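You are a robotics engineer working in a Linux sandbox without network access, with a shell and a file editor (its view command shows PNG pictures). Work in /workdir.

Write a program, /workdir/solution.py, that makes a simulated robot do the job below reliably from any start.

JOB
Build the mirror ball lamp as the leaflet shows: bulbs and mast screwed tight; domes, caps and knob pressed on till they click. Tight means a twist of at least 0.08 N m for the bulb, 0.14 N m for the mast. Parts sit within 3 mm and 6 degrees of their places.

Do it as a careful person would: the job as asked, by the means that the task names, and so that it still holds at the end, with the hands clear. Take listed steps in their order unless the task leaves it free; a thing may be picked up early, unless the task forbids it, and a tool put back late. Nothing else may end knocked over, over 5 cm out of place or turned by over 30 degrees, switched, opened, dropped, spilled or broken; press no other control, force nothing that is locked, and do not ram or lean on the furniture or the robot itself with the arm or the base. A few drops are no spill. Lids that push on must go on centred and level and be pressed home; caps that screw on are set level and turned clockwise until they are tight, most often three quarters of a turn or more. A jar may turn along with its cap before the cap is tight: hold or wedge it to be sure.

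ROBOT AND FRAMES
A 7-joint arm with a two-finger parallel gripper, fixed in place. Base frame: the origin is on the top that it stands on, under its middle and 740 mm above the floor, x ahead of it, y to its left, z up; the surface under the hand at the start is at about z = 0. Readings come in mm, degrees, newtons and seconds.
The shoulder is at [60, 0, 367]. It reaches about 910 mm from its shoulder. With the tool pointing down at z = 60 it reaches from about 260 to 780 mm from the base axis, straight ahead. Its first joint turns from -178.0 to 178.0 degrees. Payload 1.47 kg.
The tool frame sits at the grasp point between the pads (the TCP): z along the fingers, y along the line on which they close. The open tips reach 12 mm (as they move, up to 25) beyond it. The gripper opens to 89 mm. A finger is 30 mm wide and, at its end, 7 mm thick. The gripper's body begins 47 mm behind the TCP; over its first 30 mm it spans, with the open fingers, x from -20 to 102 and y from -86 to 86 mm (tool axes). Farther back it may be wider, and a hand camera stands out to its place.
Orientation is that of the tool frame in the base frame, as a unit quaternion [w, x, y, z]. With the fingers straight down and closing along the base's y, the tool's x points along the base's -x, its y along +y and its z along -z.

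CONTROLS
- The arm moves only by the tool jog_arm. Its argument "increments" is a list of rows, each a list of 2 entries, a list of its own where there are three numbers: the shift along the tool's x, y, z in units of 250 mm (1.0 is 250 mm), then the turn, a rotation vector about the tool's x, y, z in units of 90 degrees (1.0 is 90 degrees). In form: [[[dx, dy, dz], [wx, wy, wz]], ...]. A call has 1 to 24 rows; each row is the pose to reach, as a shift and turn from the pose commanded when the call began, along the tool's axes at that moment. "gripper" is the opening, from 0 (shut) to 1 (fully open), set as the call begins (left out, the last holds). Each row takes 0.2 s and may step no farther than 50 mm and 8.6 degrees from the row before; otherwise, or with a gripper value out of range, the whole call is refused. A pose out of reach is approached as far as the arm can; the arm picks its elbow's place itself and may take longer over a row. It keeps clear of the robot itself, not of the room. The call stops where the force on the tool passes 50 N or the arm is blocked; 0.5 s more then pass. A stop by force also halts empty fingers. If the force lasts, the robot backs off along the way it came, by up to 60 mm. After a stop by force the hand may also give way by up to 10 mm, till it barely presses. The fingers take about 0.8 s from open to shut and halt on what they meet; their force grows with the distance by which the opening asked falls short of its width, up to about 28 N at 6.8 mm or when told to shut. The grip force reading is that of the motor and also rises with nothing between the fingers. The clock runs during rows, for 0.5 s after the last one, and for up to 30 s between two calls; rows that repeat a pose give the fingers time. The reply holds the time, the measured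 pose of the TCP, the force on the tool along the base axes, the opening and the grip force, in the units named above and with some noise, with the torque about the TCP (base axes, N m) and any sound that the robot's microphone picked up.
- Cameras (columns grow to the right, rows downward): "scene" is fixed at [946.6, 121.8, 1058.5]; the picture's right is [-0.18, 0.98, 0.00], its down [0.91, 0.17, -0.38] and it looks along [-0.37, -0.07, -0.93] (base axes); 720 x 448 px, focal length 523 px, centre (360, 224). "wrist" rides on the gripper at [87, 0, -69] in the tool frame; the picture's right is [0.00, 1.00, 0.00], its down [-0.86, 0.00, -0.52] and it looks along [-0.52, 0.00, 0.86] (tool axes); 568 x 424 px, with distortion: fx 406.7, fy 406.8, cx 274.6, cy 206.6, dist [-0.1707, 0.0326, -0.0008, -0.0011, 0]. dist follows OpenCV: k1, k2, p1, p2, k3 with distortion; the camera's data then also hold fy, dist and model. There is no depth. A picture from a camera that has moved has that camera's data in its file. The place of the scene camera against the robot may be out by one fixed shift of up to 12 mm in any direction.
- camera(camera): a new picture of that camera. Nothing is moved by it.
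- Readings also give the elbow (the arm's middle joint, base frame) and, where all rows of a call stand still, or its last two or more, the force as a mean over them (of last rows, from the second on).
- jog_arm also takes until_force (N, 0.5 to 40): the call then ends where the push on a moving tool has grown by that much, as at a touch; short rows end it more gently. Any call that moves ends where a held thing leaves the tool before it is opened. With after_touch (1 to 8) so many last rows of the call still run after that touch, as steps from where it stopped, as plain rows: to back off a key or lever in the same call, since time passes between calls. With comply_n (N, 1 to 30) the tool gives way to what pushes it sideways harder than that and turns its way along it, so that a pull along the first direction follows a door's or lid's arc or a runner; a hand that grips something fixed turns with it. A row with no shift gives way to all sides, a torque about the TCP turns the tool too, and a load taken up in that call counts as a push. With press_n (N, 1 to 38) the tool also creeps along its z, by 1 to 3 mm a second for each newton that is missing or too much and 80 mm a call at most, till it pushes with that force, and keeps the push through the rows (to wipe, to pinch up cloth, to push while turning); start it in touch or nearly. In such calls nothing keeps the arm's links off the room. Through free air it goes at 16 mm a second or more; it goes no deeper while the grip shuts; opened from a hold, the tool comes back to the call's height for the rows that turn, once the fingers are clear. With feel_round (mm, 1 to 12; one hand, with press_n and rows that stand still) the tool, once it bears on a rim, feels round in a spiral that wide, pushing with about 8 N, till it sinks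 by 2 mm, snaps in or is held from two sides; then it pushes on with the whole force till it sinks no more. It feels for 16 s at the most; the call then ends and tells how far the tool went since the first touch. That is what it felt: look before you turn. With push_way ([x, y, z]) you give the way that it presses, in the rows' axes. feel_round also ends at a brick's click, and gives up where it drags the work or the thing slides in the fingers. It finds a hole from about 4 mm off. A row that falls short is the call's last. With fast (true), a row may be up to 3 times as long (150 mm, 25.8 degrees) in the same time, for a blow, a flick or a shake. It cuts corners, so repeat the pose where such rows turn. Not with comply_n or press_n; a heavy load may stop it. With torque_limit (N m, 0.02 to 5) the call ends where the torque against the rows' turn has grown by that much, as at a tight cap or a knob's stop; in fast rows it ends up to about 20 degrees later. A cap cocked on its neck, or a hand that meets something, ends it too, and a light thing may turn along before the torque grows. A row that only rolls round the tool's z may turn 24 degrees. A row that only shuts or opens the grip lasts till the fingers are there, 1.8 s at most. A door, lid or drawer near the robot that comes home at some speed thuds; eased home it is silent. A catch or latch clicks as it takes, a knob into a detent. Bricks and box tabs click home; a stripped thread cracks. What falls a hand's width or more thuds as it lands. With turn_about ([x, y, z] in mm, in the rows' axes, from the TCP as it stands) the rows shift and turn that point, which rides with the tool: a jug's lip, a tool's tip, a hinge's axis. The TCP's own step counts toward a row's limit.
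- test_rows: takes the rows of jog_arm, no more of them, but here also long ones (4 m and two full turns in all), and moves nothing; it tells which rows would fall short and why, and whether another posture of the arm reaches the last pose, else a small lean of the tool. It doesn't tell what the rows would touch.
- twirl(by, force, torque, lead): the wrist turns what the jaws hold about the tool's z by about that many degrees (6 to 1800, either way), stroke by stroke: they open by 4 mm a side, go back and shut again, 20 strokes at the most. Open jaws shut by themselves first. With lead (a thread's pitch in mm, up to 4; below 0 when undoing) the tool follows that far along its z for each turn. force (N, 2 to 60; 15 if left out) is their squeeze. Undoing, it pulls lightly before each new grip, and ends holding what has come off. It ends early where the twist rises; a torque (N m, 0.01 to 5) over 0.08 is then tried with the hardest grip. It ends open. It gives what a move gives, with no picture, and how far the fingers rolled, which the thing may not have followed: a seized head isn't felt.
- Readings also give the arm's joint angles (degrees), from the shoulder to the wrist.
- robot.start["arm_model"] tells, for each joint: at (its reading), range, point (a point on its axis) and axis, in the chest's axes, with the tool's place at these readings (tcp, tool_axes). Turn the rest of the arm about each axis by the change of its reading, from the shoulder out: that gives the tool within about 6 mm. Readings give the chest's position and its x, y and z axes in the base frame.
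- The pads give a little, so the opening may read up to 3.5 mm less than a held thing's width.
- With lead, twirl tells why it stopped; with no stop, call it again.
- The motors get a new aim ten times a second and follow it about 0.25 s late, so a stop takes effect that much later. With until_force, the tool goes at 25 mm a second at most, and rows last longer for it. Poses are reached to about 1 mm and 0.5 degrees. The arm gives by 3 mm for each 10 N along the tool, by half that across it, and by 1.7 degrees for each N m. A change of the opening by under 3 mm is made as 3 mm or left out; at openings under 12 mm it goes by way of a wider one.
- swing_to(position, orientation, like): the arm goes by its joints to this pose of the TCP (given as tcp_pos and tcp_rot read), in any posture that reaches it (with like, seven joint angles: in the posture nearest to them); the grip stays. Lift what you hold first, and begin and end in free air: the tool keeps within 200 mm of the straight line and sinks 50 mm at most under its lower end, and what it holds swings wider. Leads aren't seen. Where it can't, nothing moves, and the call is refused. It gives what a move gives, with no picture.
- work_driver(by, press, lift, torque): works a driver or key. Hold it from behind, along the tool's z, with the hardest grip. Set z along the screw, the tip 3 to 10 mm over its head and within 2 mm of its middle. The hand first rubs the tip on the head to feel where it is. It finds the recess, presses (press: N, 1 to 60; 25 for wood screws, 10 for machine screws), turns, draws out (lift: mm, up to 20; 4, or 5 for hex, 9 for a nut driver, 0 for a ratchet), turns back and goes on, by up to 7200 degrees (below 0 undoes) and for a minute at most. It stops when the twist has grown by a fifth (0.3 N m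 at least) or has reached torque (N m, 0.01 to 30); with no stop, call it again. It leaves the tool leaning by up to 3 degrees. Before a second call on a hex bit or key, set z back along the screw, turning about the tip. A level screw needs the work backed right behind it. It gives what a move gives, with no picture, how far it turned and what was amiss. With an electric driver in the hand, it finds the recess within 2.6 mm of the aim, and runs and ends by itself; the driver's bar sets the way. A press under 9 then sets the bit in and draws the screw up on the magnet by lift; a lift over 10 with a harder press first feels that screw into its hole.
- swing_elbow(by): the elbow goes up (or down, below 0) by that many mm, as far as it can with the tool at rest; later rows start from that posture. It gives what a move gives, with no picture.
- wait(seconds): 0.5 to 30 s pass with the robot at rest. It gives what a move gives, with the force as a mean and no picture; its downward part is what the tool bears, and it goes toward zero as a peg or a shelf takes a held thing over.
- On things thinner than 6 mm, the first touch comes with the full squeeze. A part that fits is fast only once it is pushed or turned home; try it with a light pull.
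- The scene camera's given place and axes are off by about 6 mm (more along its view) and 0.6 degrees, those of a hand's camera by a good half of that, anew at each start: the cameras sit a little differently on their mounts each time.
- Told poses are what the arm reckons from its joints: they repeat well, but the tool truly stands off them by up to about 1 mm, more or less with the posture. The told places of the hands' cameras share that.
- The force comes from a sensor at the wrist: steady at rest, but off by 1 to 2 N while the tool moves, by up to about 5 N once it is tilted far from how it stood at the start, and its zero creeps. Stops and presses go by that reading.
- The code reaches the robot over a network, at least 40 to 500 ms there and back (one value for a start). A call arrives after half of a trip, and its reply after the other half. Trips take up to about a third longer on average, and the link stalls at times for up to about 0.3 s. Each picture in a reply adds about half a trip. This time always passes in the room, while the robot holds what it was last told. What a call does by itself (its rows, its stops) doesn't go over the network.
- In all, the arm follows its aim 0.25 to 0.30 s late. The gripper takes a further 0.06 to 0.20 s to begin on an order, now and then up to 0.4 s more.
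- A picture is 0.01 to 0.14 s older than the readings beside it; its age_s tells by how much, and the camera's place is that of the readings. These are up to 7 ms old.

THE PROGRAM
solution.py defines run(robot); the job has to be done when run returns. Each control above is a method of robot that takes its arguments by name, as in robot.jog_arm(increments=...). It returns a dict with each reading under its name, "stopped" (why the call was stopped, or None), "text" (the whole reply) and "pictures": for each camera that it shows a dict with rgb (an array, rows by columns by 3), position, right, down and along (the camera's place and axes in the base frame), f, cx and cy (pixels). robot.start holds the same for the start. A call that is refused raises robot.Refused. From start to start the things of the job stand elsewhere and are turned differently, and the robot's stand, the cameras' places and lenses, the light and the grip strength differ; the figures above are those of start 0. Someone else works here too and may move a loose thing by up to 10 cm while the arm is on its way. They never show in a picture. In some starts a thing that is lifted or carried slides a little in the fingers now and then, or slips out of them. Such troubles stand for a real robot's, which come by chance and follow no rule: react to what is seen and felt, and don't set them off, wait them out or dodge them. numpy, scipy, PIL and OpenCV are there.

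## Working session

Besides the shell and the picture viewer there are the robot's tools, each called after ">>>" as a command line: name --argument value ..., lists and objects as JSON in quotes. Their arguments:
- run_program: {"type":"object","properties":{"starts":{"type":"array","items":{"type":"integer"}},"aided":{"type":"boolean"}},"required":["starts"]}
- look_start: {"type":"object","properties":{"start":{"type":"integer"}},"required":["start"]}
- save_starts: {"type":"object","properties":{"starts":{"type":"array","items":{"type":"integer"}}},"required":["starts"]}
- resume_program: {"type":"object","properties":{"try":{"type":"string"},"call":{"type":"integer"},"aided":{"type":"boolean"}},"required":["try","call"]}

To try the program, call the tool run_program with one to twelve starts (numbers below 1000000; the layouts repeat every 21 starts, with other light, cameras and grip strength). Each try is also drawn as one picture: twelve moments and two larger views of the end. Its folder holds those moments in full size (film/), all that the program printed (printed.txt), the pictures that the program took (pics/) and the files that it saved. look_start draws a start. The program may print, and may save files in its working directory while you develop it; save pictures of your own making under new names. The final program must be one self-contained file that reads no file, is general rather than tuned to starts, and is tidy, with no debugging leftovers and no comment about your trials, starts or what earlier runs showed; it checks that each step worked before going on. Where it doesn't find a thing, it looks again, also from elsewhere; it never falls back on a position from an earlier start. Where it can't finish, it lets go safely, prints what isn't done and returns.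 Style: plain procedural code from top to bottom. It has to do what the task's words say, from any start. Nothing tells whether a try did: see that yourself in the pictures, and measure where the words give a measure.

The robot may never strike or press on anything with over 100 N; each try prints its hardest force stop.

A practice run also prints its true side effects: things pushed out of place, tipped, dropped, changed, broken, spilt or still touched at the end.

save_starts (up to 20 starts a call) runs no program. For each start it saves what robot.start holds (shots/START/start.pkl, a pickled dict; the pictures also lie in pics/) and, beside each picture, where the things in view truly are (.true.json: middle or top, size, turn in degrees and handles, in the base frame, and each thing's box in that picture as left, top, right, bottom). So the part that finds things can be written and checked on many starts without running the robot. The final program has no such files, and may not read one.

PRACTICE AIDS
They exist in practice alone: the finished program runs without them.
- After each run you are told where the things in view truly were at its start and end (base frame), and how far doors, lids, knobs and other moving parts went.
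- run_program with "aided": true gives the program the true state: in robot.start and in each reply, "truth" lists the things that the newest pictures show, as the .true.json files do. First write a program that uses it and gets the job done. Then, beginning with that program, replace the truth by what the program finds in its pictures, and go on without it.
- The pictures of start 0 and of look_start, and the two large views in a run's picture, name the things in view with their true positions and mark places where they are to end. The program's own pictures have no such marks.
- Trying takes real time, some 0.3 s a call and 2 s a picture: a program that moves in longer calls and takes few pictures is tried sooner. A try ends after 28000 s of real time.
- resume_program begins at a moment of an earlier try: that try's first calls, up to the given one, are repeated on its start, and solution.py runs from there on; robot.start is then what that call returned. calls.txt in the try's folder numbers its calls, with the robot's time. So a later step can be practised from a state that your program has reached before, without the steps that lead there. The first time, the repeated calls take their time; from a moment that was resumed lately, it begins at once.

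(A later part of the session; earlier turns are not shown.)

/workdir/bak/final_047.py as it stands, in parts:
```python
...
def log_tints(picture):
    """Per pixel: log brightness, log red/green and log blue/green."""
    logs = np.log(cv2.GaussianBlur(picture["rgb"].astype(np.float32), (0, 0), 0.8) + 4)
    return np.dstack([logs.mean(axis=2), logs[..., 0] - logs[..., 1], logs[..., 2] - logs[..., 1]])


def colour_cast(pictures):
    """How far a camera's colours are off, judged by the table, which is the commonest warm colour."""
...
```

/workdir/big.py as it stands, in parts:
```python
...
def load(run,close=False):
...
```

```bash
cd /workdir; export PYTHONPATH=.:$PYTHONPATH; cat > tmp/t_cast.py <<'EOF'
import glob, json, numpy as np, cv2, re, os
from PIL import Image
import importlib.util
spec = importlib.util.spec_from_file_location("s", "bak/final_047.py"); s = importlib.util.module_from_spec(spec); spec.loader.exec_module(s)
seen = {}
for d in sorted(glob.glob("runs/*_start*")):
    n = int(re.search(r"start(\d+)", d).group(1))
    if os.path.exists(d + "/pics/000_scene.png"):
        seen[n] = d + "/pics"
for d in glob.glob("shots/*"):
    seen.setdefault(int(d.split("/")[1]), d + "/pics")
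print(len(seen))
import pickle; pickle.dump(seen, open("tmp/seen.pkl", "wb"))
for n in sorted(seen):
    out = []
    for cam in ("scene", "wrist"):
        f = glob.glob(seen[n] + f"/000_{cam}.png")
        if not f: out.append(None); continue
        rgb = np.array(Image.open(f[0]).convert("RGB"))
        try:
            out.append(np.round(s.colour_cast([dict(rgb=rgb)]), 2))
        except Exception as e:
            out.append(repr(e))
    print(n, *out)
EOF
python3 tmp/t_cast.py 2>&1 | awk '{printf "%s | ", $0; if (NR%3==0) print ""}'; ls runs/049_start224 runs/049_start224/pics; cat runs/049_start224/pics/000_scene.json
```

```text
164 | 0 [ 0.04 -0.01] [-0.01  0.  ] | 1 [ 0.07 -0.02] [0.02 0.01] | 
2 [ 0.02 -0.  ] [-0.08  0.03] | 3 [0.01 0.  ] [-0.03  0.06] | 4 [ 0.01 -0.01] [ 0.02 -0.01] | 
5 [0.01 0.  ] [-0.04  0.01] | 6 [-0.01 -0.02] [-0.02  0.01] | 7 [-0.01 -0.01] [ 0.01 -0.02] | 
8 [-0.    0.01] [-0.04  0.05] | 9 [-0.    0.02] [-0.02  0.02] | 10 [-0.01  0.03] [-0.03  0.05] | 
11 [ 0.   -0.01] [ 0.03 -0.02] | 12 [ 0.06 -0.05] [0.01 0.  ] | 13 [ 0.05 -0.07] [ 0.01 -0.04] | 
14 [-0.07  0.05] [-0.02  0.04] | 15 [-0.11  0.04] [ 0.05 -0.02] | 16 [-0.02  0.03] [ 0.07 -0.03] | 
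17 [ 0.01 -0.01] [ 0.03 -0.04] | 18 [ 0.06 -0.04] [-0.04  0.  ] | 19 [ 0.05 -0.03] [ 0.01 -0.01] | 
20 [-0.01  0.  ] [ 0.05 -0.04] | 21 [ 0.03 -0.  ] [-0.02  0.02] | 22 [ 0.07 -0.07] [ 0.01 -0.02] | 
23 [ 0.03 -0.04] [ 0.01 -0.01] | 24 [-0.    0.01] [ 0.   -0.01] | 25 [-0.01  0.02] [-0.03  0.04] | 
26 [-0.03  0.01] [-0.02 -0.  ] | 27 [0.   0.02] [-0.04  0.04] | 28 [ 0.03 -0.01] [ 0.02 -0.01] | 
29 [ 0.   -0.02] [-0.02 -0.01] | 30 [-0.01 -0.  ] [-0.04  0.01] | 31 [ 0.02 -0.02] [ 0.05 -0.04] | 
32 [-0.01  0.05] [0.01 0.02] | 33 [-0.05  0.06] [-0.01  0.01] | 34 [-0.01 -0.  ] [ 0.01 -0.02] | 
35 [ 0.03 -0.06] [ 0. -0.] | 36 [-0.02  0.03] [-0.06  0.07] | 37 [-0.05  0.04] [0.02 0.  ] | 
38 [ 0.03 -0.01] [ 0.02 -0.  ] | 39 [ 0.01 -0.06] [ 0.03 -0.06] | 42 [ 0.03 -0.03] [-0.01  0.  ] | 
43 [ 0.04 -0.03] [-0.01  0.03] | 44 [ 0.08 -0.04] [-0.01  0.01] | 45 [0.03 0.  ] [0.01 0.  ] | 
46 [ 0.01 -0.01] [ 0.02 -0.04] | 47 [-0.04  0.09] [-0.01 -0.01] | 48 [-0.02  0.  ] [ 0.02 -0.02] | 
49 [ 0.04 -0.03] [0.01 0.01] | 50 [ 0.04 -0.04] [ 0.01 -0.03] | 51 [ 0.03 -0.02] [-0.05  0.03] | 
52 [ 0.   -0.04] [ 0.02 -0.07] | 53 [ 0.04 -0.02] [0.01 0.  ] | 63 [ 0.04 -0.06] [ 0.02 -0.05] | 
65 [ 0.03 -0.01] [-0.01 -0.02] | 69 [-0.    0.01] [0.01 0.01] | 71 [ 0.01 -0.02] [ 0.01 -0.03] | 
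72 [ 0.02 -0.02] [ 0.03 -0.02] | 73 [0.01 0.01] [-0.03  0.01] | 74 [-0.02 -0.  ] [ 0.01 -0.03] | 
75 [ 0.06 -0.01] [ 0.03 -0.03] | 76 [ 0.02 -0.03] [-0.03  0.05] | 77 [ 0.01 -0.02] [ 0.01 -0.03] | 
78 [-0.    0.02] [ 0.03 -0.01] | 79 [-0.05  0.  ] [-0.    0.03] | 80 [0.03 0.01] [-0.01  0.01] | 
81 [-0.    0.03] [-0.06  0.05] | 82 [ 0.   -0.02] [ 0.01 -0.  ] | 83 [ 0.05 -0.05] [ 0.04 -0.05] | 
84 [ 0.02 -0.01] [ 0.05 -0.01] | 88 [-0.03  0.03] [-0.    0.02] | 91 [ 0.05 -0.04] [ 0.08 -0.05] | 
93 [ 0.03 -0.03] [ 0.11 -0.09] | 94 [0.01 0.01] [ 0.01 -0.  ] | 97 [ 0.01 -0.03] [ 0.05 -0.05] | 
103 [-0.03  0.  ] [-0.06  0.02] | 106 [-0.04  0.03] [-0.08  0.05] | 110 [0.01 0.01] [0.   0.05] | 
115 [ 0.07 -0.05] [ 0.08 -0.06] | 121 [-0.02 -0.01] [ 0.03 -0.04] | 122 [ 0.05 -0.04] [-0.   -0.01] | 
123 [ 0.03 -0.03] [ 0.02 -0.03] | 124 [-0.01  0.02] [ 0.   -0.01] | 125 [ 0.01 -0.02] [-0.   -0.02] | 
126 [ 0.02 -0.01] [ 0.02 -0.01] | 127 [ 0.05 -0.03] [ 0.04 -0.  ] | 128 [-0.  0.] [-0.01 -0.01] | 
129 [ 0.03 -0.01] [ 0.01 -0.01] | 130 [-0.02  0.01] [-0.    0.01] | 131 [-0.04  0.04] [-0.03  0.06] | 
132 [ 0.01 -0.04] [-0.03  0.04] | 133 [ 0.04 -0.03] [0.01 0.  ] | 134 [ 0.12 -0.05] [-0.02  0.03] | 
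135 [ 0.03 -0.04] [-0.07  0.03] | 136 [ 0.03 -0.01] [ 0.01 -0.04] | 137 [-0.   -0.01] [ 0.   -0.01] | 
138 [ 0.02 -0.02] [-0.03 -0.01] | 139 [ 0.05 -0.03] [0.03 0.  ] | 140 [-0.03  0.02] [-0.06  0.04] | 
141 [ 0.01 -0.  ] [-0.02 -0.  ] | 147 [-0.  0.] [-0.01  0.  ] | 148 [-0.04  0.03] [-0.05  0.04] | 
152 [0.02 0.  ] [-0.05  0.05] | 155 [-0.01  0.02] [-0.01  0.03] | 156 [ 0.05 -0.03] [-0.01 -0.02] | 
160 [0.01 0.  ] [ 0.01 -0.01] | 161 [ 0.01 -0.01] [ 0.03 -0.05] | 162 [ 0.1  -0.06] [ 0.01 -0.03] | 
165 [ 0.01 -0.02] [-0.02 -0.01] | 167 [-0.01 -0.  ] [ 0.04 -0.01] | 168 [0.   0.04] [-0.04  0.06] | 
169 [ 0.01 -0.02] [-0.02  0.04] | 170 [ 0.02 -0.  ] [-0.04  0.02] | 171 [ 0.07 -0.06] [-0.04 -0.02] | 
172 [-0.08  0.04] [-0.03  0.02] | 173 [ 0.02 -0.01] [0.   0.01] | 174 [-0.    0.01] [0.   0.02] | 
175 [0.01 0.  ] [ 0.04 -0.03] | 176 [0.01 0.02] [ 0.01 -0.02] | 177 [ 0.03 -0.04] [-0.   -0.01] | 
178 [-0.02  0.07] [-0.02  0.09] | 179 [-0.01  0.03] [-0.06  0.05] | 180 [ 0.02 -0.02] [-0.03  0.01] | 
181 [ 0.01 -0.  ] [ 0.03 -0.01] | 182 [ 0.02 -0.03] [-0.01  0.02] | 183 [0.02 0.01] [-0.02  0.01] | 
184 [ 0.02 -0.04] [ 0.03 -0.01] | 185 [-0.    0.02] [-0.05  0.04] | 186 [ 0.01 -0.01] [-0.01 -0.08] | 
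187 [ 0.06 -0.04] [-0.01  0.02] | 188 [ 0.04 -0.02] [-0.02  0.04] | 189 [ 0.01 -0.02] [0. 0.] | 
190 [0.03 0.  ] [ 0.   -0.01] | 191 [ 0.03 -0.06] [ 0.03 -0.05] | 192 [ 0.05 -0.03] [ 0.02 -0.07] | 
193 [ 0.02 -0.03] [ 0.01 -0.  ] | 194 [ 0.01 -0.03] [ 0.04 -0.05] | 195 [ 0.02 -0.02] [-0.03  0.03] | 
196 [ 0.01 -0.02] [ 0.16 -0.09] | 197 [ 0.01 -0.02] [ 0.03 -0.02] | 198 [-0.   -0.01] [-0.05  0.01] | 
199 [ 0.02 -0.02] [ 0.07 -0.07] | 200 [ 0.01 -0.01] [-0.01  0.04] | 201 [ 0.02 -0.01] [-0.02 -0.01] | 
202 [ 0.04 -0.01] [0.02 0.01] | 203 [ 0.06 -0.05] [-0.01  0.01] | 204 [ 0.02 -0.  ] [-0.01  0.01] | 
205 [-0.02  0.03] [-0.03  0.03] | 206 [-0.01  0.03] [-0.01 -0.  ] | 207 [ 0.02 -0.03] [-0.01 -0.01] | 
208 [-0.03  0.03] [-0.03  0.03] | 209 [-0.04  0.  ] [ 0.01 -0.03] | 210 [ 0.05 -0.02] [ 0.03 -0.01] | 
211 [-0.03  0.01] [-0.01 -0.02] | 214 [ 0.02 -0.02] [0.   0.01] | 218 [-0.04  0.01] [-0.02  0.01] | 
220 [0.03 0.06] [-0.02 -0.02] | 221 [-0.02  0.07] [-0.05  0.06] | 223 [-0.01  0.05] [-0.01  0.02] | 
224 [-0.21 -0.38] [-0.03  0.07] | 225 [ 0.05 -0.02] [-0.03  0.05] | 226 [-0.07  0.03] [-0.03  0.01] | 
227 [-0.01  0.03] [-0.01  0.02] | 228 [ 0.   -0.02] [ 0.   -0.01] | 230 [ 0.01 -0.01] [ 0.03 -0.04] | 
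runs/049_start224:
calls.txt
dbg.txt
film
film.png
pics
printed.txt
solution.py

runs/049_start224/pics:
000_scene.json
000_scene.png
000_wrist.json
000_wrist.png
{"position": [652.0, 32.9, 1095.2], "right": [0.2005, 0.9797, 0.0], "down": [0.9568, -0.1958, -0.215], "along": [-0.2107, 0.0431, -0.9766], "f": 534.2, "cx": 360.0, "cy": 224.0, "age_s": 0.036}
```

```bash
cd /workdir; export PYTHONPATH=.:$PYTHONPATH; cat > tmp/t_cast2.py <<'EOF'
import glob, json, numpy as np, cv2, re, os, pickle
from PIL import Image
import importlib.util
spec = importlib.util.spec_from_file_location("s", "bak/final_047.py"); s = importlib.util.module_from_spec(spec); spec.loader.exec_module(s)
seen = pickle.load(open("tmp/seen.pkl","rb"))
tiles=[]
for n in (224, 15, 134, 196):
    row=[]
    for cam in ("scene","wrist"):
        rgb = np.array(Image.open(seen[n] + f"/000_{cam}.png").convert("RGB"))
        t = s.log_tints(dict(rgb=rgb)).reshape(-1,3)
        ok = t[(t[:,0]>3.8)&(t[:,0]<5.35)]
        H,_,_ = np.histogram2d(ok[:,2], ok[:,1], bins=60, range=[[-0.6,0.6],[-0.6,0.6]])
        im = (np.log1p(H)/np.log1p(H.max())*255).astype(np.uint8)
        im = cv2.resize(im,(240,240),interpolation=cv2.INTER_NEAREST)
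        im = np.dstack([im]*3)
        cv2.line(im,(120,0),(120,239),(255,0,0)); cv2.line(im,(0,120),(239,120),(255,0,0))
        row += [cv2.resize(rgb,(380,240)), im]
    tiles.append(np.hstack(row))
Image.fromarray(np.vstack(tiles)).save("tmp/o.png")
EOF
python3 tmp/t_cast2.py
```

```text
(no output)
```

View /workdir/tmp/o.png

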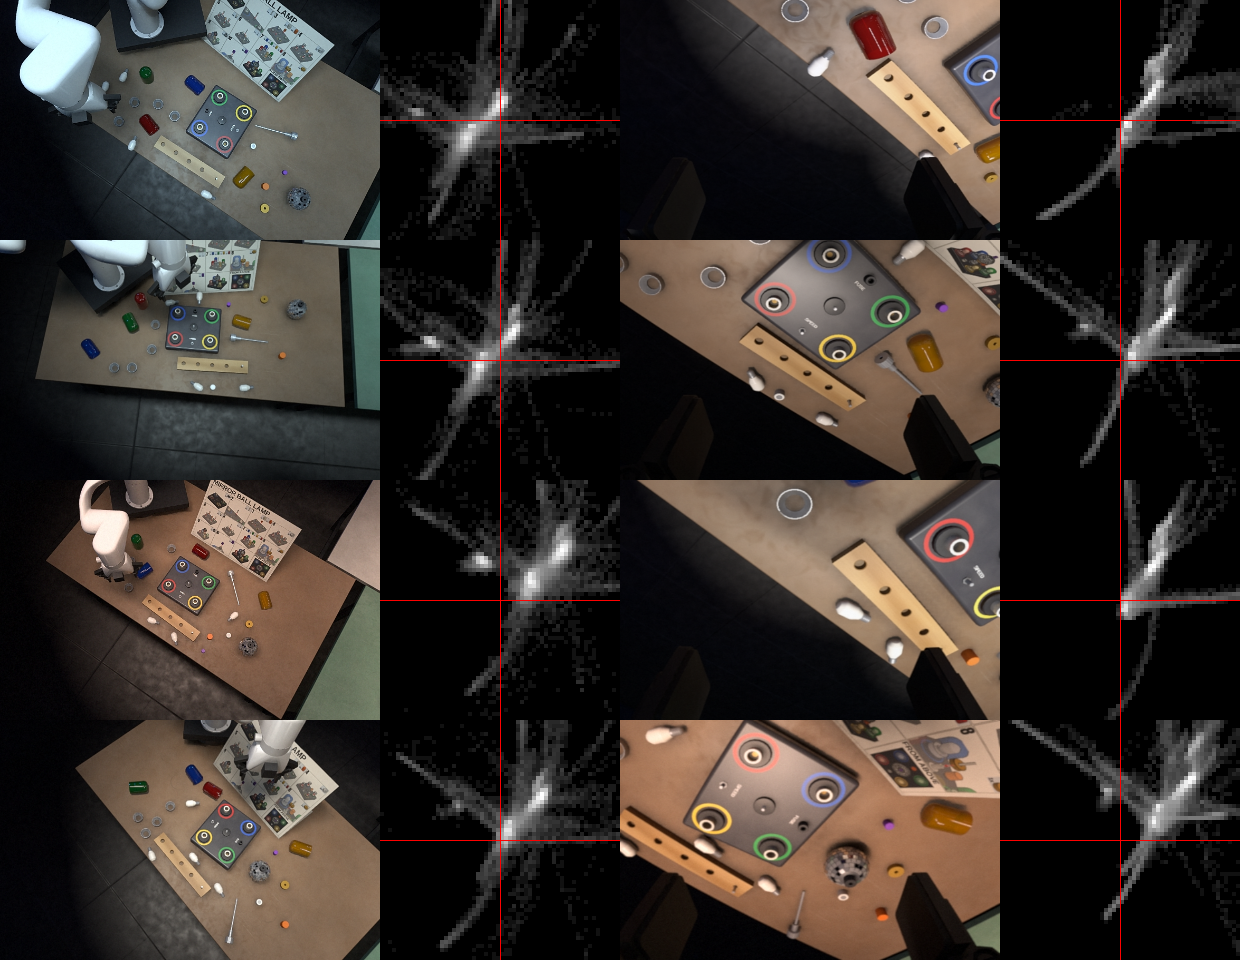

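```bash
cd /workdir; export PYTHONPATH=.:$PYTHONPATH; cat > tmp/t_cast3.py <<'EOF'
import glob, json, numpy as np, cv2, re, os, pickle
from PIL import Image
import importlib.util
spec = importlib.util.spec_from_file_location("s", "bak/final_047.py"); s = importlib.util.module_from_spec(spec); spec.loader.exec_module(s)
log_tints, TABLE_TINT = s.log_tints, s.TABLE_TINT
def colour_cast(picture):
    tints = log_tints(picture)[::2, ::2].reshape(-1, 3)
    lit, fair = tints[tints[:, 0] > 3.8, 1:], tints[(tints[:, 0] > 3.8) & (tints[:, 0] < 5.35), 1:]
    steps = np.linspace(-0.5, 0.5, 51)
    tables, greys = (cv2.GaussianBlur(np.histogram2d(*each.T, bins=(steps, steps))[0], (0, 0), 1.5)
                     for each in (fair - TABLE_TINT, lit - GREY))
    i, j = np.unravel_index((tables * np.sqrt(greys + K * tables.max())).argmax(), tables.shape)
    casts = fair - TABLE_TINT
    return np.median(casts[np.hypot(*(casts - steps[[i, j]]).T) < 0.1], axis=0)
GREY = np.array([0.02, -0.02]); K = 0.05
seen = pickle.load(open("tmp/seen.pkl","rb"))
bad = 0; diffs=[]
for n in sorted(seen):
    for cam in ("scene","wrist"):
        rgb = np.array(Image.open(seen[n] + f"/000_{cam}.png").convert("RGB"))
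        old = s.colour_cast([dict(rgb=rgb)]); new = colour_cast(dict(rgb=rgb))
        diffs.append(np.abs(old-new).max())
        if np.abs(old - new).max() > 0.02: print(n, cam, np.round(old,2), np.round(new,2))
        for t in (-0.25, 0.25):
            for gain in (0.75, 1.25):
                c = np.array([t, -0.7*t])
                pic = np.clip((rgb + 4.0) * gain * np.exp([c[0], 0, c[1]]) - 4, 0, 255).astype(np.uint8)
                got = colour_cast(dict(rgb=pic))
                if np.abs(got - new - c).max() > 0.06: bad += 1; print("  synth", n, cam, t, gain, np.round(got - new - c, 2))
print(bad, np.percentile(diffs,[50,90,99]))
EOF
python3 tmp/t_cast3.py | tail -50
```

```text
  synth 3 wrist 0.25 1.25 [-0.2  -0.01]
  synth 10 wrist -0.25 0.75 [-0.15  0.11]
  synth 10 wrist 0.25 0.75 [-0.14  0.11]
15 scene [-0.11  0.04] [-0.13  0.06]
  synth 18 wrist 0.25 1.25 [-0.12  0.13]
  synth 21 wrist 0.25 1.25 [-0.12  0.14]
37 wrist [0.02 0.  ] [-0.1   0.14]
  synth 39 wrist 0.25 1.25 [-0.07 -0.  ]
47 scene [-0.04  0.09] [ 0.11 -0.08]
  synth 47 wrist 0.25 1.25 [-0.12  0.15]
  synth 76 wrist 0.25 1.25 [-0.12  0.15]
  synth 79 wrist 0.25 1.25 [-0.12  0.14]
  synth 80 wrist 0.25 1.25 [-0.12  0.16]
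  synth 122 wrist -0.25 1.25 [-0.13  0.15]
  synth 122 wrist 0.25 1.25 [-0.12  0.15]
  synth 148 wrist 0.25 1.25 [-0.12  0.14]
178 wrist [-0.02  0.09] [-0.18  0.23]
  synth 178 wrist -0.25 1.25 [ 0.15 -0.13]
  synth 178 wrist 0.25 1.25 [ 0.15 -0.13]
  synth 180 wrist 0.25 1.25 [-0.12  0.14]
  synth 185 wrist 0.25 1.25 [-0.13  0.14]
  synth 187 wrist 0.25 1.25 [-0.12  0.14]
  synth 195 wrist -0.25 1.25 [-0.13  0.14]
  synth 195 wrist 0.25 1.25 [-0.12  0.14]
  synth 203 wrist 0.25 1.25 [-0.12  0.15]
  synth 208 wrist 0.25 1.25 [-0.12  0.14]
224 scene [-0.21 -0.38] [-0.19  0.12]
22 [0.00027931 0.00217357 0.10597569]
```

```bash
cd /workdir; cat src/h_planning.py; grep -n "colour_cast" src/*.py
```

```text
# ---------------------------------------------------------------- choosing grasps and ways to set down

BACK = 80.0  # How far the empty hand stands off a part when it looks at it.
LIFT = UP * 60  # How a part is lifted off the table.
PAD_HALF_WIDTH, PAD_LENGTH = 15.0, 36.0
THIN = 8.0  # Only the very tips or corners of the fingers get round a thinner part where it lies.
# Distances from the base's axis: up to which a part has room to roll and still be reached,
# up to which the fingers get round it with ease, and from which they no longer do at all.
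AT_HAND, WITHIN_REACH, OUT_OF_REACH = 780.0, 850.0, 925.0

# A plan to take a part holds its cost, the thing, the tool's pose in the part's frame before the fingers shut (grasp)
# and after (grip), the width between the fingers then, their opening before, the joint angles behind the part,
# and the shift that lifts it.
NO_PLAN = dict(cost=np.inf)


def spun(frames, step=15):
    """These poses, each turned about its own z in steps."""
    turns = np.array([pose([0, 0, 0], turn(UP, angle)) for angle in range(0, 360, step)])
    return (np.reshape(frames, (-1, 1, 4, 4)) @ turns).reshape(-1, 4, 4)


def grips_of(kind, grip):
    """Ways to hold a part between these heights: tool poses in the part's frame, their slants and their costs.

    The slant is the angle between the fingers and the part's axis; below 0 the camera is on the side of its foot.
    """
    (low, high), width = grip, grip_width(kind, grip)
    slants, sides, depths = (grid.ravel() for grid in np.meshgrid(
        np.arange(-180, 180, 10), (-13, -10, -7, 0, 7, 10, 13), (1.2, 2.5, 4, 7, 11, 16, 22)))
    axes = Rotation.from_euler("Y", slants[:, None] + 180, degrees=True).as_matrix()
    middles = np.column_stack([sides, 0 * sides, tip_depth(width) - depths])
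    grips = np.tile(np.eye(4), (len(axes), 1, 1))
    grips[:, :3, :3], grips[:, :3, 3] = axes, UP * (low + high) / 2 - np.einsum("nab,nb->na", axes, middles)
    line = middles[:, None] + axes[:, None, 2] * np.linspace(-0.5, 0.5, 21)[:, None] * (high - low)
    behind = tip_depth(width) - line[..., 2]
    touching = ((np.abs(line[..., 0]) < PAD_HALF_WIDTH - 2) & (behind > 1) & (behind < PAD_LENGTH)).mean(axis=1)
    costs = 4 * (1 - touching) ** 2 + (sides / 8) ** 2 + 3 / depths + depths / 60
    hand = hand_balls(width + 6)
    hand[:, 3] += 7 * (hand[:, 2] < -60)
    usable = clearance(place_balls(grips, hand), [dict(kind=kind, pose=np.eye(4))], table=False) > 2
    usable &= np.where(np.abs(sides) > 10, (width < THIN) & (depths < 2), touching > 0.45)
    usable &= (sides == 0) | (np.abs(np.sin(np.radians(slants))) > 0.3)
    return grips[usable], slants[usable], costs[usable]


def rate(tools, shut, opening, things, lift):
    """Rates tool poses at which the fingers shut or open. The hand must be free there, along the lift and behind.

    Gives the joint angles at the pose, at the end of the lift and behind it, and the costs.
    """
    joints, costs = np.zeros((len(tools), 3, 7)), np.full(len(tools), np.inf)
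    narrow, wide = hand_balls(shut), hand_balls(opening)
    balls = place_balls(tools, np.vstack([narrow, wide]))
    live = np.flatnonzero((balls[..., 2] - balls[..., 3]).min(axis=1) > 1.3)
    gaps = np.minimum(clearance(balls[live], things, table=False), stand_clearance(balls[live]) - 8)
    live, gaps = live[gaps > 0.8], gaps[gaps > 0.8]
    if not len(live):
        return joints, costs
    tools = tools[live]
    at, free = postures(tools)
    joints[live, 0], strain = at, posture_cost(at)
    for i, (way, hand) in enumerate([(lift, narrow), (-BACK * tools[:, :3, 2], wide)]):
        joints[live, i + 1], reached = solve_joints(shifted(tools, way), at, rounds=12, settle=0)
        free &= reached
        strain = np.maximum(strain, posture_cost(joints[live, i + 1]))
        for share in (0.2, 0.5, 1):
            passing = place_balls(shifted(tools, way * share)[free], hand)
            gaps[free] = np.minimum(gaps[free], np.minimum(clearance(passing, things), stand_clearance(passing) - 8))
    body = place_balls(tools[free], wide[wide[:, 3] > 10])
    arm = arm_clearance(joints[live[free]].reshape(-1, 7), things).reshape(-1, 3).min(axis=1)
    roomy = np.minimum(clearance(body, things), arm - 12)
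    total = strain[free] + 6 / (np.abs(gaps[free]) + 1) + 12 / (np.abs(roomy) + 2)
    costs[live[free]] = np.where((roomy > 2) & (gaps[free] > 0.8), total, np.inf)
    return joints, costs


def tilt_cost(tools):
    """Small where the fingers point down, close along the table, and the camera looks down."""
    tilt = angle_between(tools[:, :3, 2], -UP)
    sight = angle_between(tools[:, :3, :3] @ state["camera_mount"][:3, 2], -UP)
    costs = (tilt / 45) ** 2 + (np.maximum(sight - 50, 0) / 25) ** 2 + (tools[:, 2, 1] / 0.2) ** 2
    return np.where((tilt < 95) & (np.abs(tools[:, 2, 1]) < 0.6), costs, np.inf)


def rate_places(thing, grip, width, places, lift):
    """Rates these poses of a part that is held in this grip."""
    joints, costs = rate(places @ grip, width, width + 11, obstacles([thing]), lift)
    return joints, costs + tilt_cost(places @ grip)


def way_out(thing):
    """How a part is taken off its place: straight up, or along the table if the robot's stand overhangs it."""
    body = place_balls(thing["pose"][None], part_balls(thing["kind"]))
    if stand_clearance(body + np.outer([0.3, 0.6, 1], [*LIFT, 0])[:, None]).min() > 10:
        return LIFT
    ways = np.array([[*heading(yaw) * 70 + UP * 4, 0] for yaw in range(0, 360, 15)])[:, None]
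    room = np.min([clearance(body + ways * share, obstacles([thing]), table=False) for share in (0.5, 1)], axis=0)
    return ways[np.minimum(stand_clearance(body + ways + [0, 0, 40, 0]), 3 * room).argmax(), 0, :3]


def rate_grasps(thing, grips, width):
    """For each grip the best way to take the part so, as a plan."""
    grasps = (spun(np.eye(4)) @ grips[:, None]).reshape(-1, 4, 4)
    tools = thing["pose"] @ grasps
    tilts = tilt_cost(tools)
    usable = np.flatnonzero(tilts < tilts.min() + 10)
    plans, lift = [NO_PLAN] * len(grips), way_out(thing)
    for spare, extra in ((18, 0), (7, 1.5)):
        opening = min(max(width + spare, 16), FULL_OPENING)
        joints, costs = rate(tools[usable], width, opening, obstacles([thing]), lift)
        costs += tilts[usable] + extra + np.abs(joints[:, 2] - state["joints"]).max(axis=1) / 400
        for i, cost, behind in zip(usable, costs, joints[:, 2]):
            if cost < plans[i // 24]["cost"]:
                plans[i // 24] = dict(cost=cost, thing=thing, grasp=grasps[i], grip=grips[i // 24], width=width,
                                      opening=opening, behind=behind, lift=lift)
    return plans


def plan_grasp(thing, places, lift, grip=None):
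    """The best way to take a part that also serves to bring it to one of the places."""
    kind, width = thing["kind"], grip_width(thing["kind"], grip)
    grips, slants, costs = grips_of(kind, grip or PARTS[kind]["grip"])
    # The camera tells how a part sits between the fingers best from aslant above a bulb, and from the side of a fuse.
    costs += 4 * ((kind == "bulb") & (slants < 55) | (kind == "fuse") & (np.abs(slants - 45) < 30))
    fingers = np.vstack([hand_balls(width), hand_balls(width + 11)])
    fingers = fingers[fingers[:, 2] > -15]
    least_place = np.full(len(grips), np.inf)
    for place in places[::5]:
        free = clearance(place_balls(place @ grips, fingers), obstacles([thing])) > 1.5
        least_place[free] = np.minimum(least_place, tilt_cost(place @ grips))[free]
    least_take = np.min([tilt_cost(frame @ grips) for frame in spun(thing["pose"])], axis=0)
    bounds = costs + least_place + least_take
    order = np.argsort(bounds)[:np.isfinite(bounds).sum()]
    best, tried = NO_PLAN, []
    for batch in np.array_split(order, len(order) // 20 + 1):
        if not len(batch) or bounds[batch[0]] + 1.5 > best["cost"]:
            break
        for i, plan in zip(batch, rate_grasps(thing, grips[batch], width)):
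            if costs[i] + plan["cost"] + least_place[i] + 0.7 < best["cost"] and tried.count(slants[i]) < 3:
                tried.append(slants[i])
                cost = costs[i] + plan["cost"] + rate_places(thing, grips[i], width, places, lift)[1].min()
                if cost < best["cost"]:
                    best = dict(plan, cost=cost, places=places)
    return best


def end_grips(kind):
    """Ways to hold a short part by its two ends, and their costs. A wide mouth gives the fingers a poor hold."""
    length, mouth = length_of(kind), PARTS[kind].get("mouth", 0)
    sides, depths, yaws = (grid.ravel() for grid in np.meshgrid((-8, -4, 0, 4, 8), (3, 5, 8, 14), (0, 180)))
    across = pose([0, 0, length / 2], [[0, 0, -1], [-1, 0, 0], [0, 1, 0]])
    grips = [across @ pose([side, 0, depth - tip_depth(length)], turn(UP, yaw))
             for side, depth, yaw in zip(sides, depths, yaws)]
    return np.array(grips), 2 + (sides / 8) ** 2 + (3 + mouth) / depths + depths / 60 + 4 * (mouth > PAD_HALF_WIDTH)


def toppled_ball(thing):
    return thing["kind"] == "ball" and thing["pose"][2, 2] < 0.5


def grip_zones(thing):
    """The heights between which a part may be taken in order to move it; a toppled ball only round its belly."""
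    part = PARTS[thing["kind"]]
    return [part["grip"]] * (not toppled_ball(thing)) + part.get("pinches", [])


def plan_pinch(thing):
    """A grasp that only gets a part out of a tight spot.

    It may be askew or graze the part: the fingers then straighten the part and push it into their middle.
    """
    kind, others, lift = thing["kind"], obstacles([thing]), way_out(thing)
    families = [(*grips_of(kind, grip)[::2], grip_width(kind, grip), (0, -10, 10, -20, 20, -30, 30))
                for grip in grip_zones(thing)]
    if length_of(kind) < FULL_OPENING - 10:
        families.append((*end_grips(kind), length_of(kind), (0, -8, 8)))
    level = axes_from(UP, thing["pose"][:3, 2] + [1e-3, 0, 0])
    pivot = inverse(thing["pose"]) @ pose(grip_point(kind, thing["pose"]), level)
    best = NO_PLAN
    for grips, grip_costs, width, yaws in families:
        for yaw, aside in itertools.product(yaws, (0, -2.5, 2.5, -5, 5)):
            skew = pivot @ pose([0, aside, 0], turn(UP, yaw)) @ inverse(pivot)
            body = place_balls((thing["pose"] @ skew)[None], part_balls(kind))
            if (yaw or aside) and clearance(body, others, table=False)[0] < 0:
                continue
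            grasps = (spun(skew, 10) @ grips[:, None]).reshape(-1, 4, 4)
            tools = thing["pose"] @ grasps
            costs = np.repeat(grip_costs, 36) + tilt_cost(tools) + abs(yaw) / 10 + abs(aside) / 5
            for spare in (14, 9, 5):
                opening = min(max(width + spare, 16), FULL_OPENING)
                tips = hand_balls(opening)
                tips = tips[(tips[:, 3] < 4) | (tips[:, 3] == 7)]
                usable = np.flatnonzero(costs < min(best["cost"] - 2 - 12 / spare, costs.min() + 7))
                usable = usable[clearance(place_balls(tools[usable], tips), others) > 0.8]
                graze = np.maximum(1 - clearance(place_balls(tools[usable], tips), [thing]), 0)
                totals = costs[usable] + 12 / spare + np.where(graze < 3.5, 2 * graze, np.inf)
                order = np.argsort(totals)[:np.isfinite(totals).sum()]
                order = np.r_[order[:80], order[80::len(order) // 80 + 1]]
                joints, strains = rate(tools[usable[order]], width, opening, others, lift)
                for i, cost, behind in zip(usable[order], totals[order] + strains, joints[:, 2]):
                    if cost < best["cost"]:
                        best = dict(cost=cost, thing=thing, grasp=grasps[i], grip=grips[i // 36], width=width,
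                                    opening=opening, behind=behind, lift=lift)
                        DBG['pinch'] = (yaw, aside, spare, width, float(graze[usable == i][0]))  # DBG
    return best


def places_on_lamp(kind, spot):
    """The poses at which the hand may let a part go on the lamp, and the lift above them at which it has to arrive."""
    meets, low, _ = PARTS[kind]["way"]
    return spun(state["lamp"]["pose"] @ pose([*spot, low])), UP * (meets - low + 30)


def free_spots(thing):
    """A few spots on the table that are roomy, easy to reach, and far from where a part that rolls would be lost.

    Room counts for more with the long mast, which only rolls in a circle, and with a part that has to be moved again.
    """
    cells = state["table"][inland(state["table"]) > 90]
    probes = np.vstack([[0, 0, 15, 55], np.c_[circle((0, 0, 150), 110, 8)[0], np.zeros(8)]])
    balls = np.pad(cells, ((0, 0), (0, 1)))[:, None] + probes
    room = np.minimum(clearance(balls, obstacles([thing]), table=False), stand_clearance(balls))
    out = np.hypot(cells[:, 0], cells[:, 1])
    margin = np.minimum(inland(cells), OUT_OF_REACH - out)
    way = sum(np.linalg.norm(cells - end["pose"][:3, 3], axis=1) for end in (thing, state["lamp"]))
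    good_room, good_margin = (80, 150) if thing["kind"] == "mast" or thing["parked"] else (55, 270)
    costs = ((np.maximum(good_room - room, 0) / 11) ** 2 + (np.maximum(good_margin - margin, 0) / 45) ** 2
             + ((out - 470) / 90) ** 2 + way / 200)
    spots = []
    for _ in range(2):
        spots.append(cells[costs.argmin()])
        costs[np.linalg.norm(cells - spots[-1], axis=1) < 100] = np.inf
    return spots


def places_on_table(thing, rise):
    """Poses at which a part may be set down on the table with its axis at this rise.

    A part that lies is turned so that a hand that leans toward its top can take it again.
    """
    kind, spots = thing["kind"], free_spots(thing)
    if rise == 90:
        return spun([resting_pose(kind, spot, rise, 0) for spot in spots])
    ways = list(itertools.product(spots, range(0, 360, 30)))
    hands = [pose(spot + UP * 50, axes_from(-UP - 0.7 * heading(yaw), heading(yaw))) for spot, yaw in ways]
    costs = rate(np.array(hands), 50, 70, obstacles([thing]), LIFT)[1]
    handy = [way for way, cost in zip(ways, costs) if cost <= np.median(costs)]
    return spun([resting_pose(kind, spot, rise, yaw) for spot, yaw in handy], 180)


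src/d_pictures.py:24:def colour_cast(pictures):
src/g_looking.py:337:                 cast={camera: colour_cast([picture]) for camera, picture in start["pictures"].items()},
```

```bash
cd /workdir; export PYTHONPATH=.:$PYTHONPATH; ls runs/048_start205/pics | head -40 | tr '\n' ' '; ls runs/049_start226/pics | head -30 | tr '\n' ' '; ls runs/049_start226 | head -30 | tr '\n' ' '; cat src/z_dbg.py
```

```text
000_scene.json 000_scene.png 000_wrist.json 000_wrist.png 004_wrist.json 004_wrist.png 007_wrist.json 007_wrist.png 011_wrist.json 011_wrist.png 014_wrist.json 014_wrist.png 019_wrist.json 019_wrist.png 023_wrist.json 023_wrist.png 027_wrist.json 027_wrist.png 028_scene.json 028_scene.png 032_wrist.json 032_wrist.png 034_wrist.json 034_wrist.png 037_wrist.json 037_wrist.png 040_wrist.json 040_wrist.png 044_wrist.json 044_wrist.png 062_wrist.json 062_wrist.png 077_wrist.json 077_wrist.png 081_wrist.json 081_wrist.png 1016_wrist.json 1016_wrist.png 1036_wrist.json 1036_wrist.png 000_scene.json 000_scene.png 000_wrist.json 000_wrist.png 003_wrist.json 003_wrist.png 007_wrist.json 007_wrist.png 011_wrist.json 011_wrist.png 013_wrist.json 013_wrist.png 017_wrist.json 017_wrist.png 022_wrist.json 022_wrist.png 025_wrist.json 025_wrist.png 027_wrist.json 027_wrist.png 028_scene.json 028_scene.png 031_wrist.json 031_wrist.png 033_wrist.json 033_wrist.png 036_wrist.json 036_wrist.png 038_wrist.json 038_wrist.png calls.txt ckpt_102.pkl ckpt_136.pkl ckpt_168.pkl ckpt_200.pkl ckpt_209.pkl ckpt_241.pkl ckpt_269.pkl ckpt_31.pkl ckpt_311.pkl ckpt_347.pkl ckpt_385.pkl ckpt_441.pkl ckpt_454.pkl ckpt_54.pkl ckpt_601.pkl ckpt_657.pkl ckpt_706.pkl ckpt_718.pkl ckpt_730.pkl ckpt_742.pkl ckpt_753.pkl ckpt_764.pkl ckpt_776.pkl ckpt_787.pkl ckpt_798.pkl ckpt_809.pkl ckpt_820.pkl ckpt_831.pkl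 ckpt_842.pkl import pickle, time, os, base64
DBG = dict(log=[], t0=time.time(), clock=0, verbose=False, n=0, tag='', out=None)
def dbg(*a):
    line = f"{DBG['n']}|{DBG['clock']:.0f} " + ' '.join(str(np.round(x, 2 if np.abs(x).max() < 1.001 else 1).tolist() if isinstance(x, (np.ndarray, float, np.floating)) else x) for x in a).replace(', ', ',')
    if DBG['out'] is None: print(line, flush=True)
    else: DBG['out'].write(line + '\n'); DBG['out'].flush()
def dbg_reply(reply):
    DBG['clock'] = reply['clock']
    extra = {k: (v.split(';')[0].replace('the force on the tool changed by as much as was asked', 'touch').replace('stopped in ', '') if k == 'stopped' else v) for k, v in reply.items() if k not in ('text', 'clock', 'tcp_pos', 'tcp_rot', 'ft_force', 'ft_torque', 'width', 'grasp_force', 'joint angles', 'elbow', "joints allow a turn about the tool's z of", 'chest position', 'chest axes', 'truth', 'pictures', 'arm_model', 'mean force', 'stops so far') and v is not None and not k.startswith('stopped in')}
    if extra or DBG['verbose']:
        dbg('   .', 'z', reply['tcp_pos'][2], 'F', reply['ft_force'], 'T', reply['ft_torque'], 'w', reply['width'], extra or '')
def dbg_picture(picture):
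    if DBG['out'] is None: return
    e = dict(pic={k: v for k, v in picture.items() if k != 'rgb'}, png=cv2.imencode('.png', picture['rgb'])[1], tool=state['tool'], width=state['width'], joints=state['joints'], tag=DBG['tag'], n=DBG['n'], state=dbg_state(), truth=DBG.get('truth'))
    with open('views.pkl', 'ab') as f: pickle.dump(e, f)
def dbg_state():
    return dict(state)
def dbg_checkpoint(name):
    if DBG['out'] is None: return
    dbg('checkpoint', name)
    pickle.dump((DBG['n'], dbg_state()), open(f"ckpt_{DBG['n']}.pkl", 'wb'))
class Counting:
    def __init__(self, robot):
        self.robot, self.start, self.Refused = robot, robot.start, robot.Refused
        DBG['out'] = open('dbg.txt', 'w')
    def __getattr__(self, name):
        def call(**k):
            DBG['n'] += 1
            r = getattr(self.robot, name)(**k)
            if 'truth' in r: DBG['truth'] = r['truth']
            DBG['text'] = r.get('text')
            return r
        return call
def dbg_restore(robot):
    if 'CKPT' not in globals(): return False
    DBG['n'], saved = pickle.loads(base64.b64decode(CKPT))
    state.update(saved)
    if 'empty_view' not in state:
        state['empty_view'] = dict(lens=np.array([[406.7, 0, 274.6], [0, 406.8, 206.6], [0, 0, 1]]), dist=[-0.17, 0.03, 0, 0, 0], hidden=np.pad(np.zeros((250, 508), bool), ((30, 144), (30, 30)), constant_values=1))
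    for t in state['things']: t.setdefault('match', 0.7); t.setdefault('parked', False); t.setdefault('missed_at', []); t.setdefault('ends_known', not ('dome' in t['kind'] and t['pose'] is not None and abs(t['pose'][2, 2]) < .03))
    state.setdefault('swung', False)
    if 'STOP' in globals(): del STEPS[STOP:]
    return True
def dbg_truth(spot, within=30):
    to_lamp = inverse(state['lamp']['pose'])
    dbg('truth', [(t['name'], np.round(apply(to_lamp, t['centre']), 1).tolist(), t['tilt'], t['foot_top_z']) for t in DBG.get('truth', []) if np.hypot(*apply(to_lamp, t['centre'])[:2] - spot) < within and t['name'] not in ('lamp base', 'reflector')])
def foot():
    return apply(inverse(state['lamp']['pose']), (state['tool'] @ state['in_hand'])[:3, 3])
def thing_of(kind, i=0):
    return [t for t in state['things'] if t['kind'] == kind and t['seat'] is None][i]
def plan_text(plan):
    if 'thing' not in plan: return 'NONE'
    g = plan['grip']; tool = plan['thing']['pose'] @ plan['grasp']
    slant = np.degrees(np.arctan2(-g[0, 2], -g[2, 2]))
    return 'c%.1f/sl%.0f/tilt%.0f/o%.0f' % (plan['cost'], slant, angle_between(tool[:3, 2], -UP), plan['opening'] - plan['width'])
def dbg_error(kind, frame):
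    name = {'knob': 'speed knob', 'top cap': 'tip cap', 'ball': 'mirror ball'}.get(kind, kind)
    extra = length_of(kind) / 2
    c = [(np.array(t['centre']) - apply(frame, UP * extra), t['tilt']) for t in DBG.get('truth', []) if t['name'] == name]
    if not c: return '-'
    d, tilt = min(c, key=lambda a: np.linalg.norm(a[0]))
    return f"{np.round(d, 1).tolist()} tilt {tilt}/{angle_between(frame[:3, 2], UP):.0f}"
```

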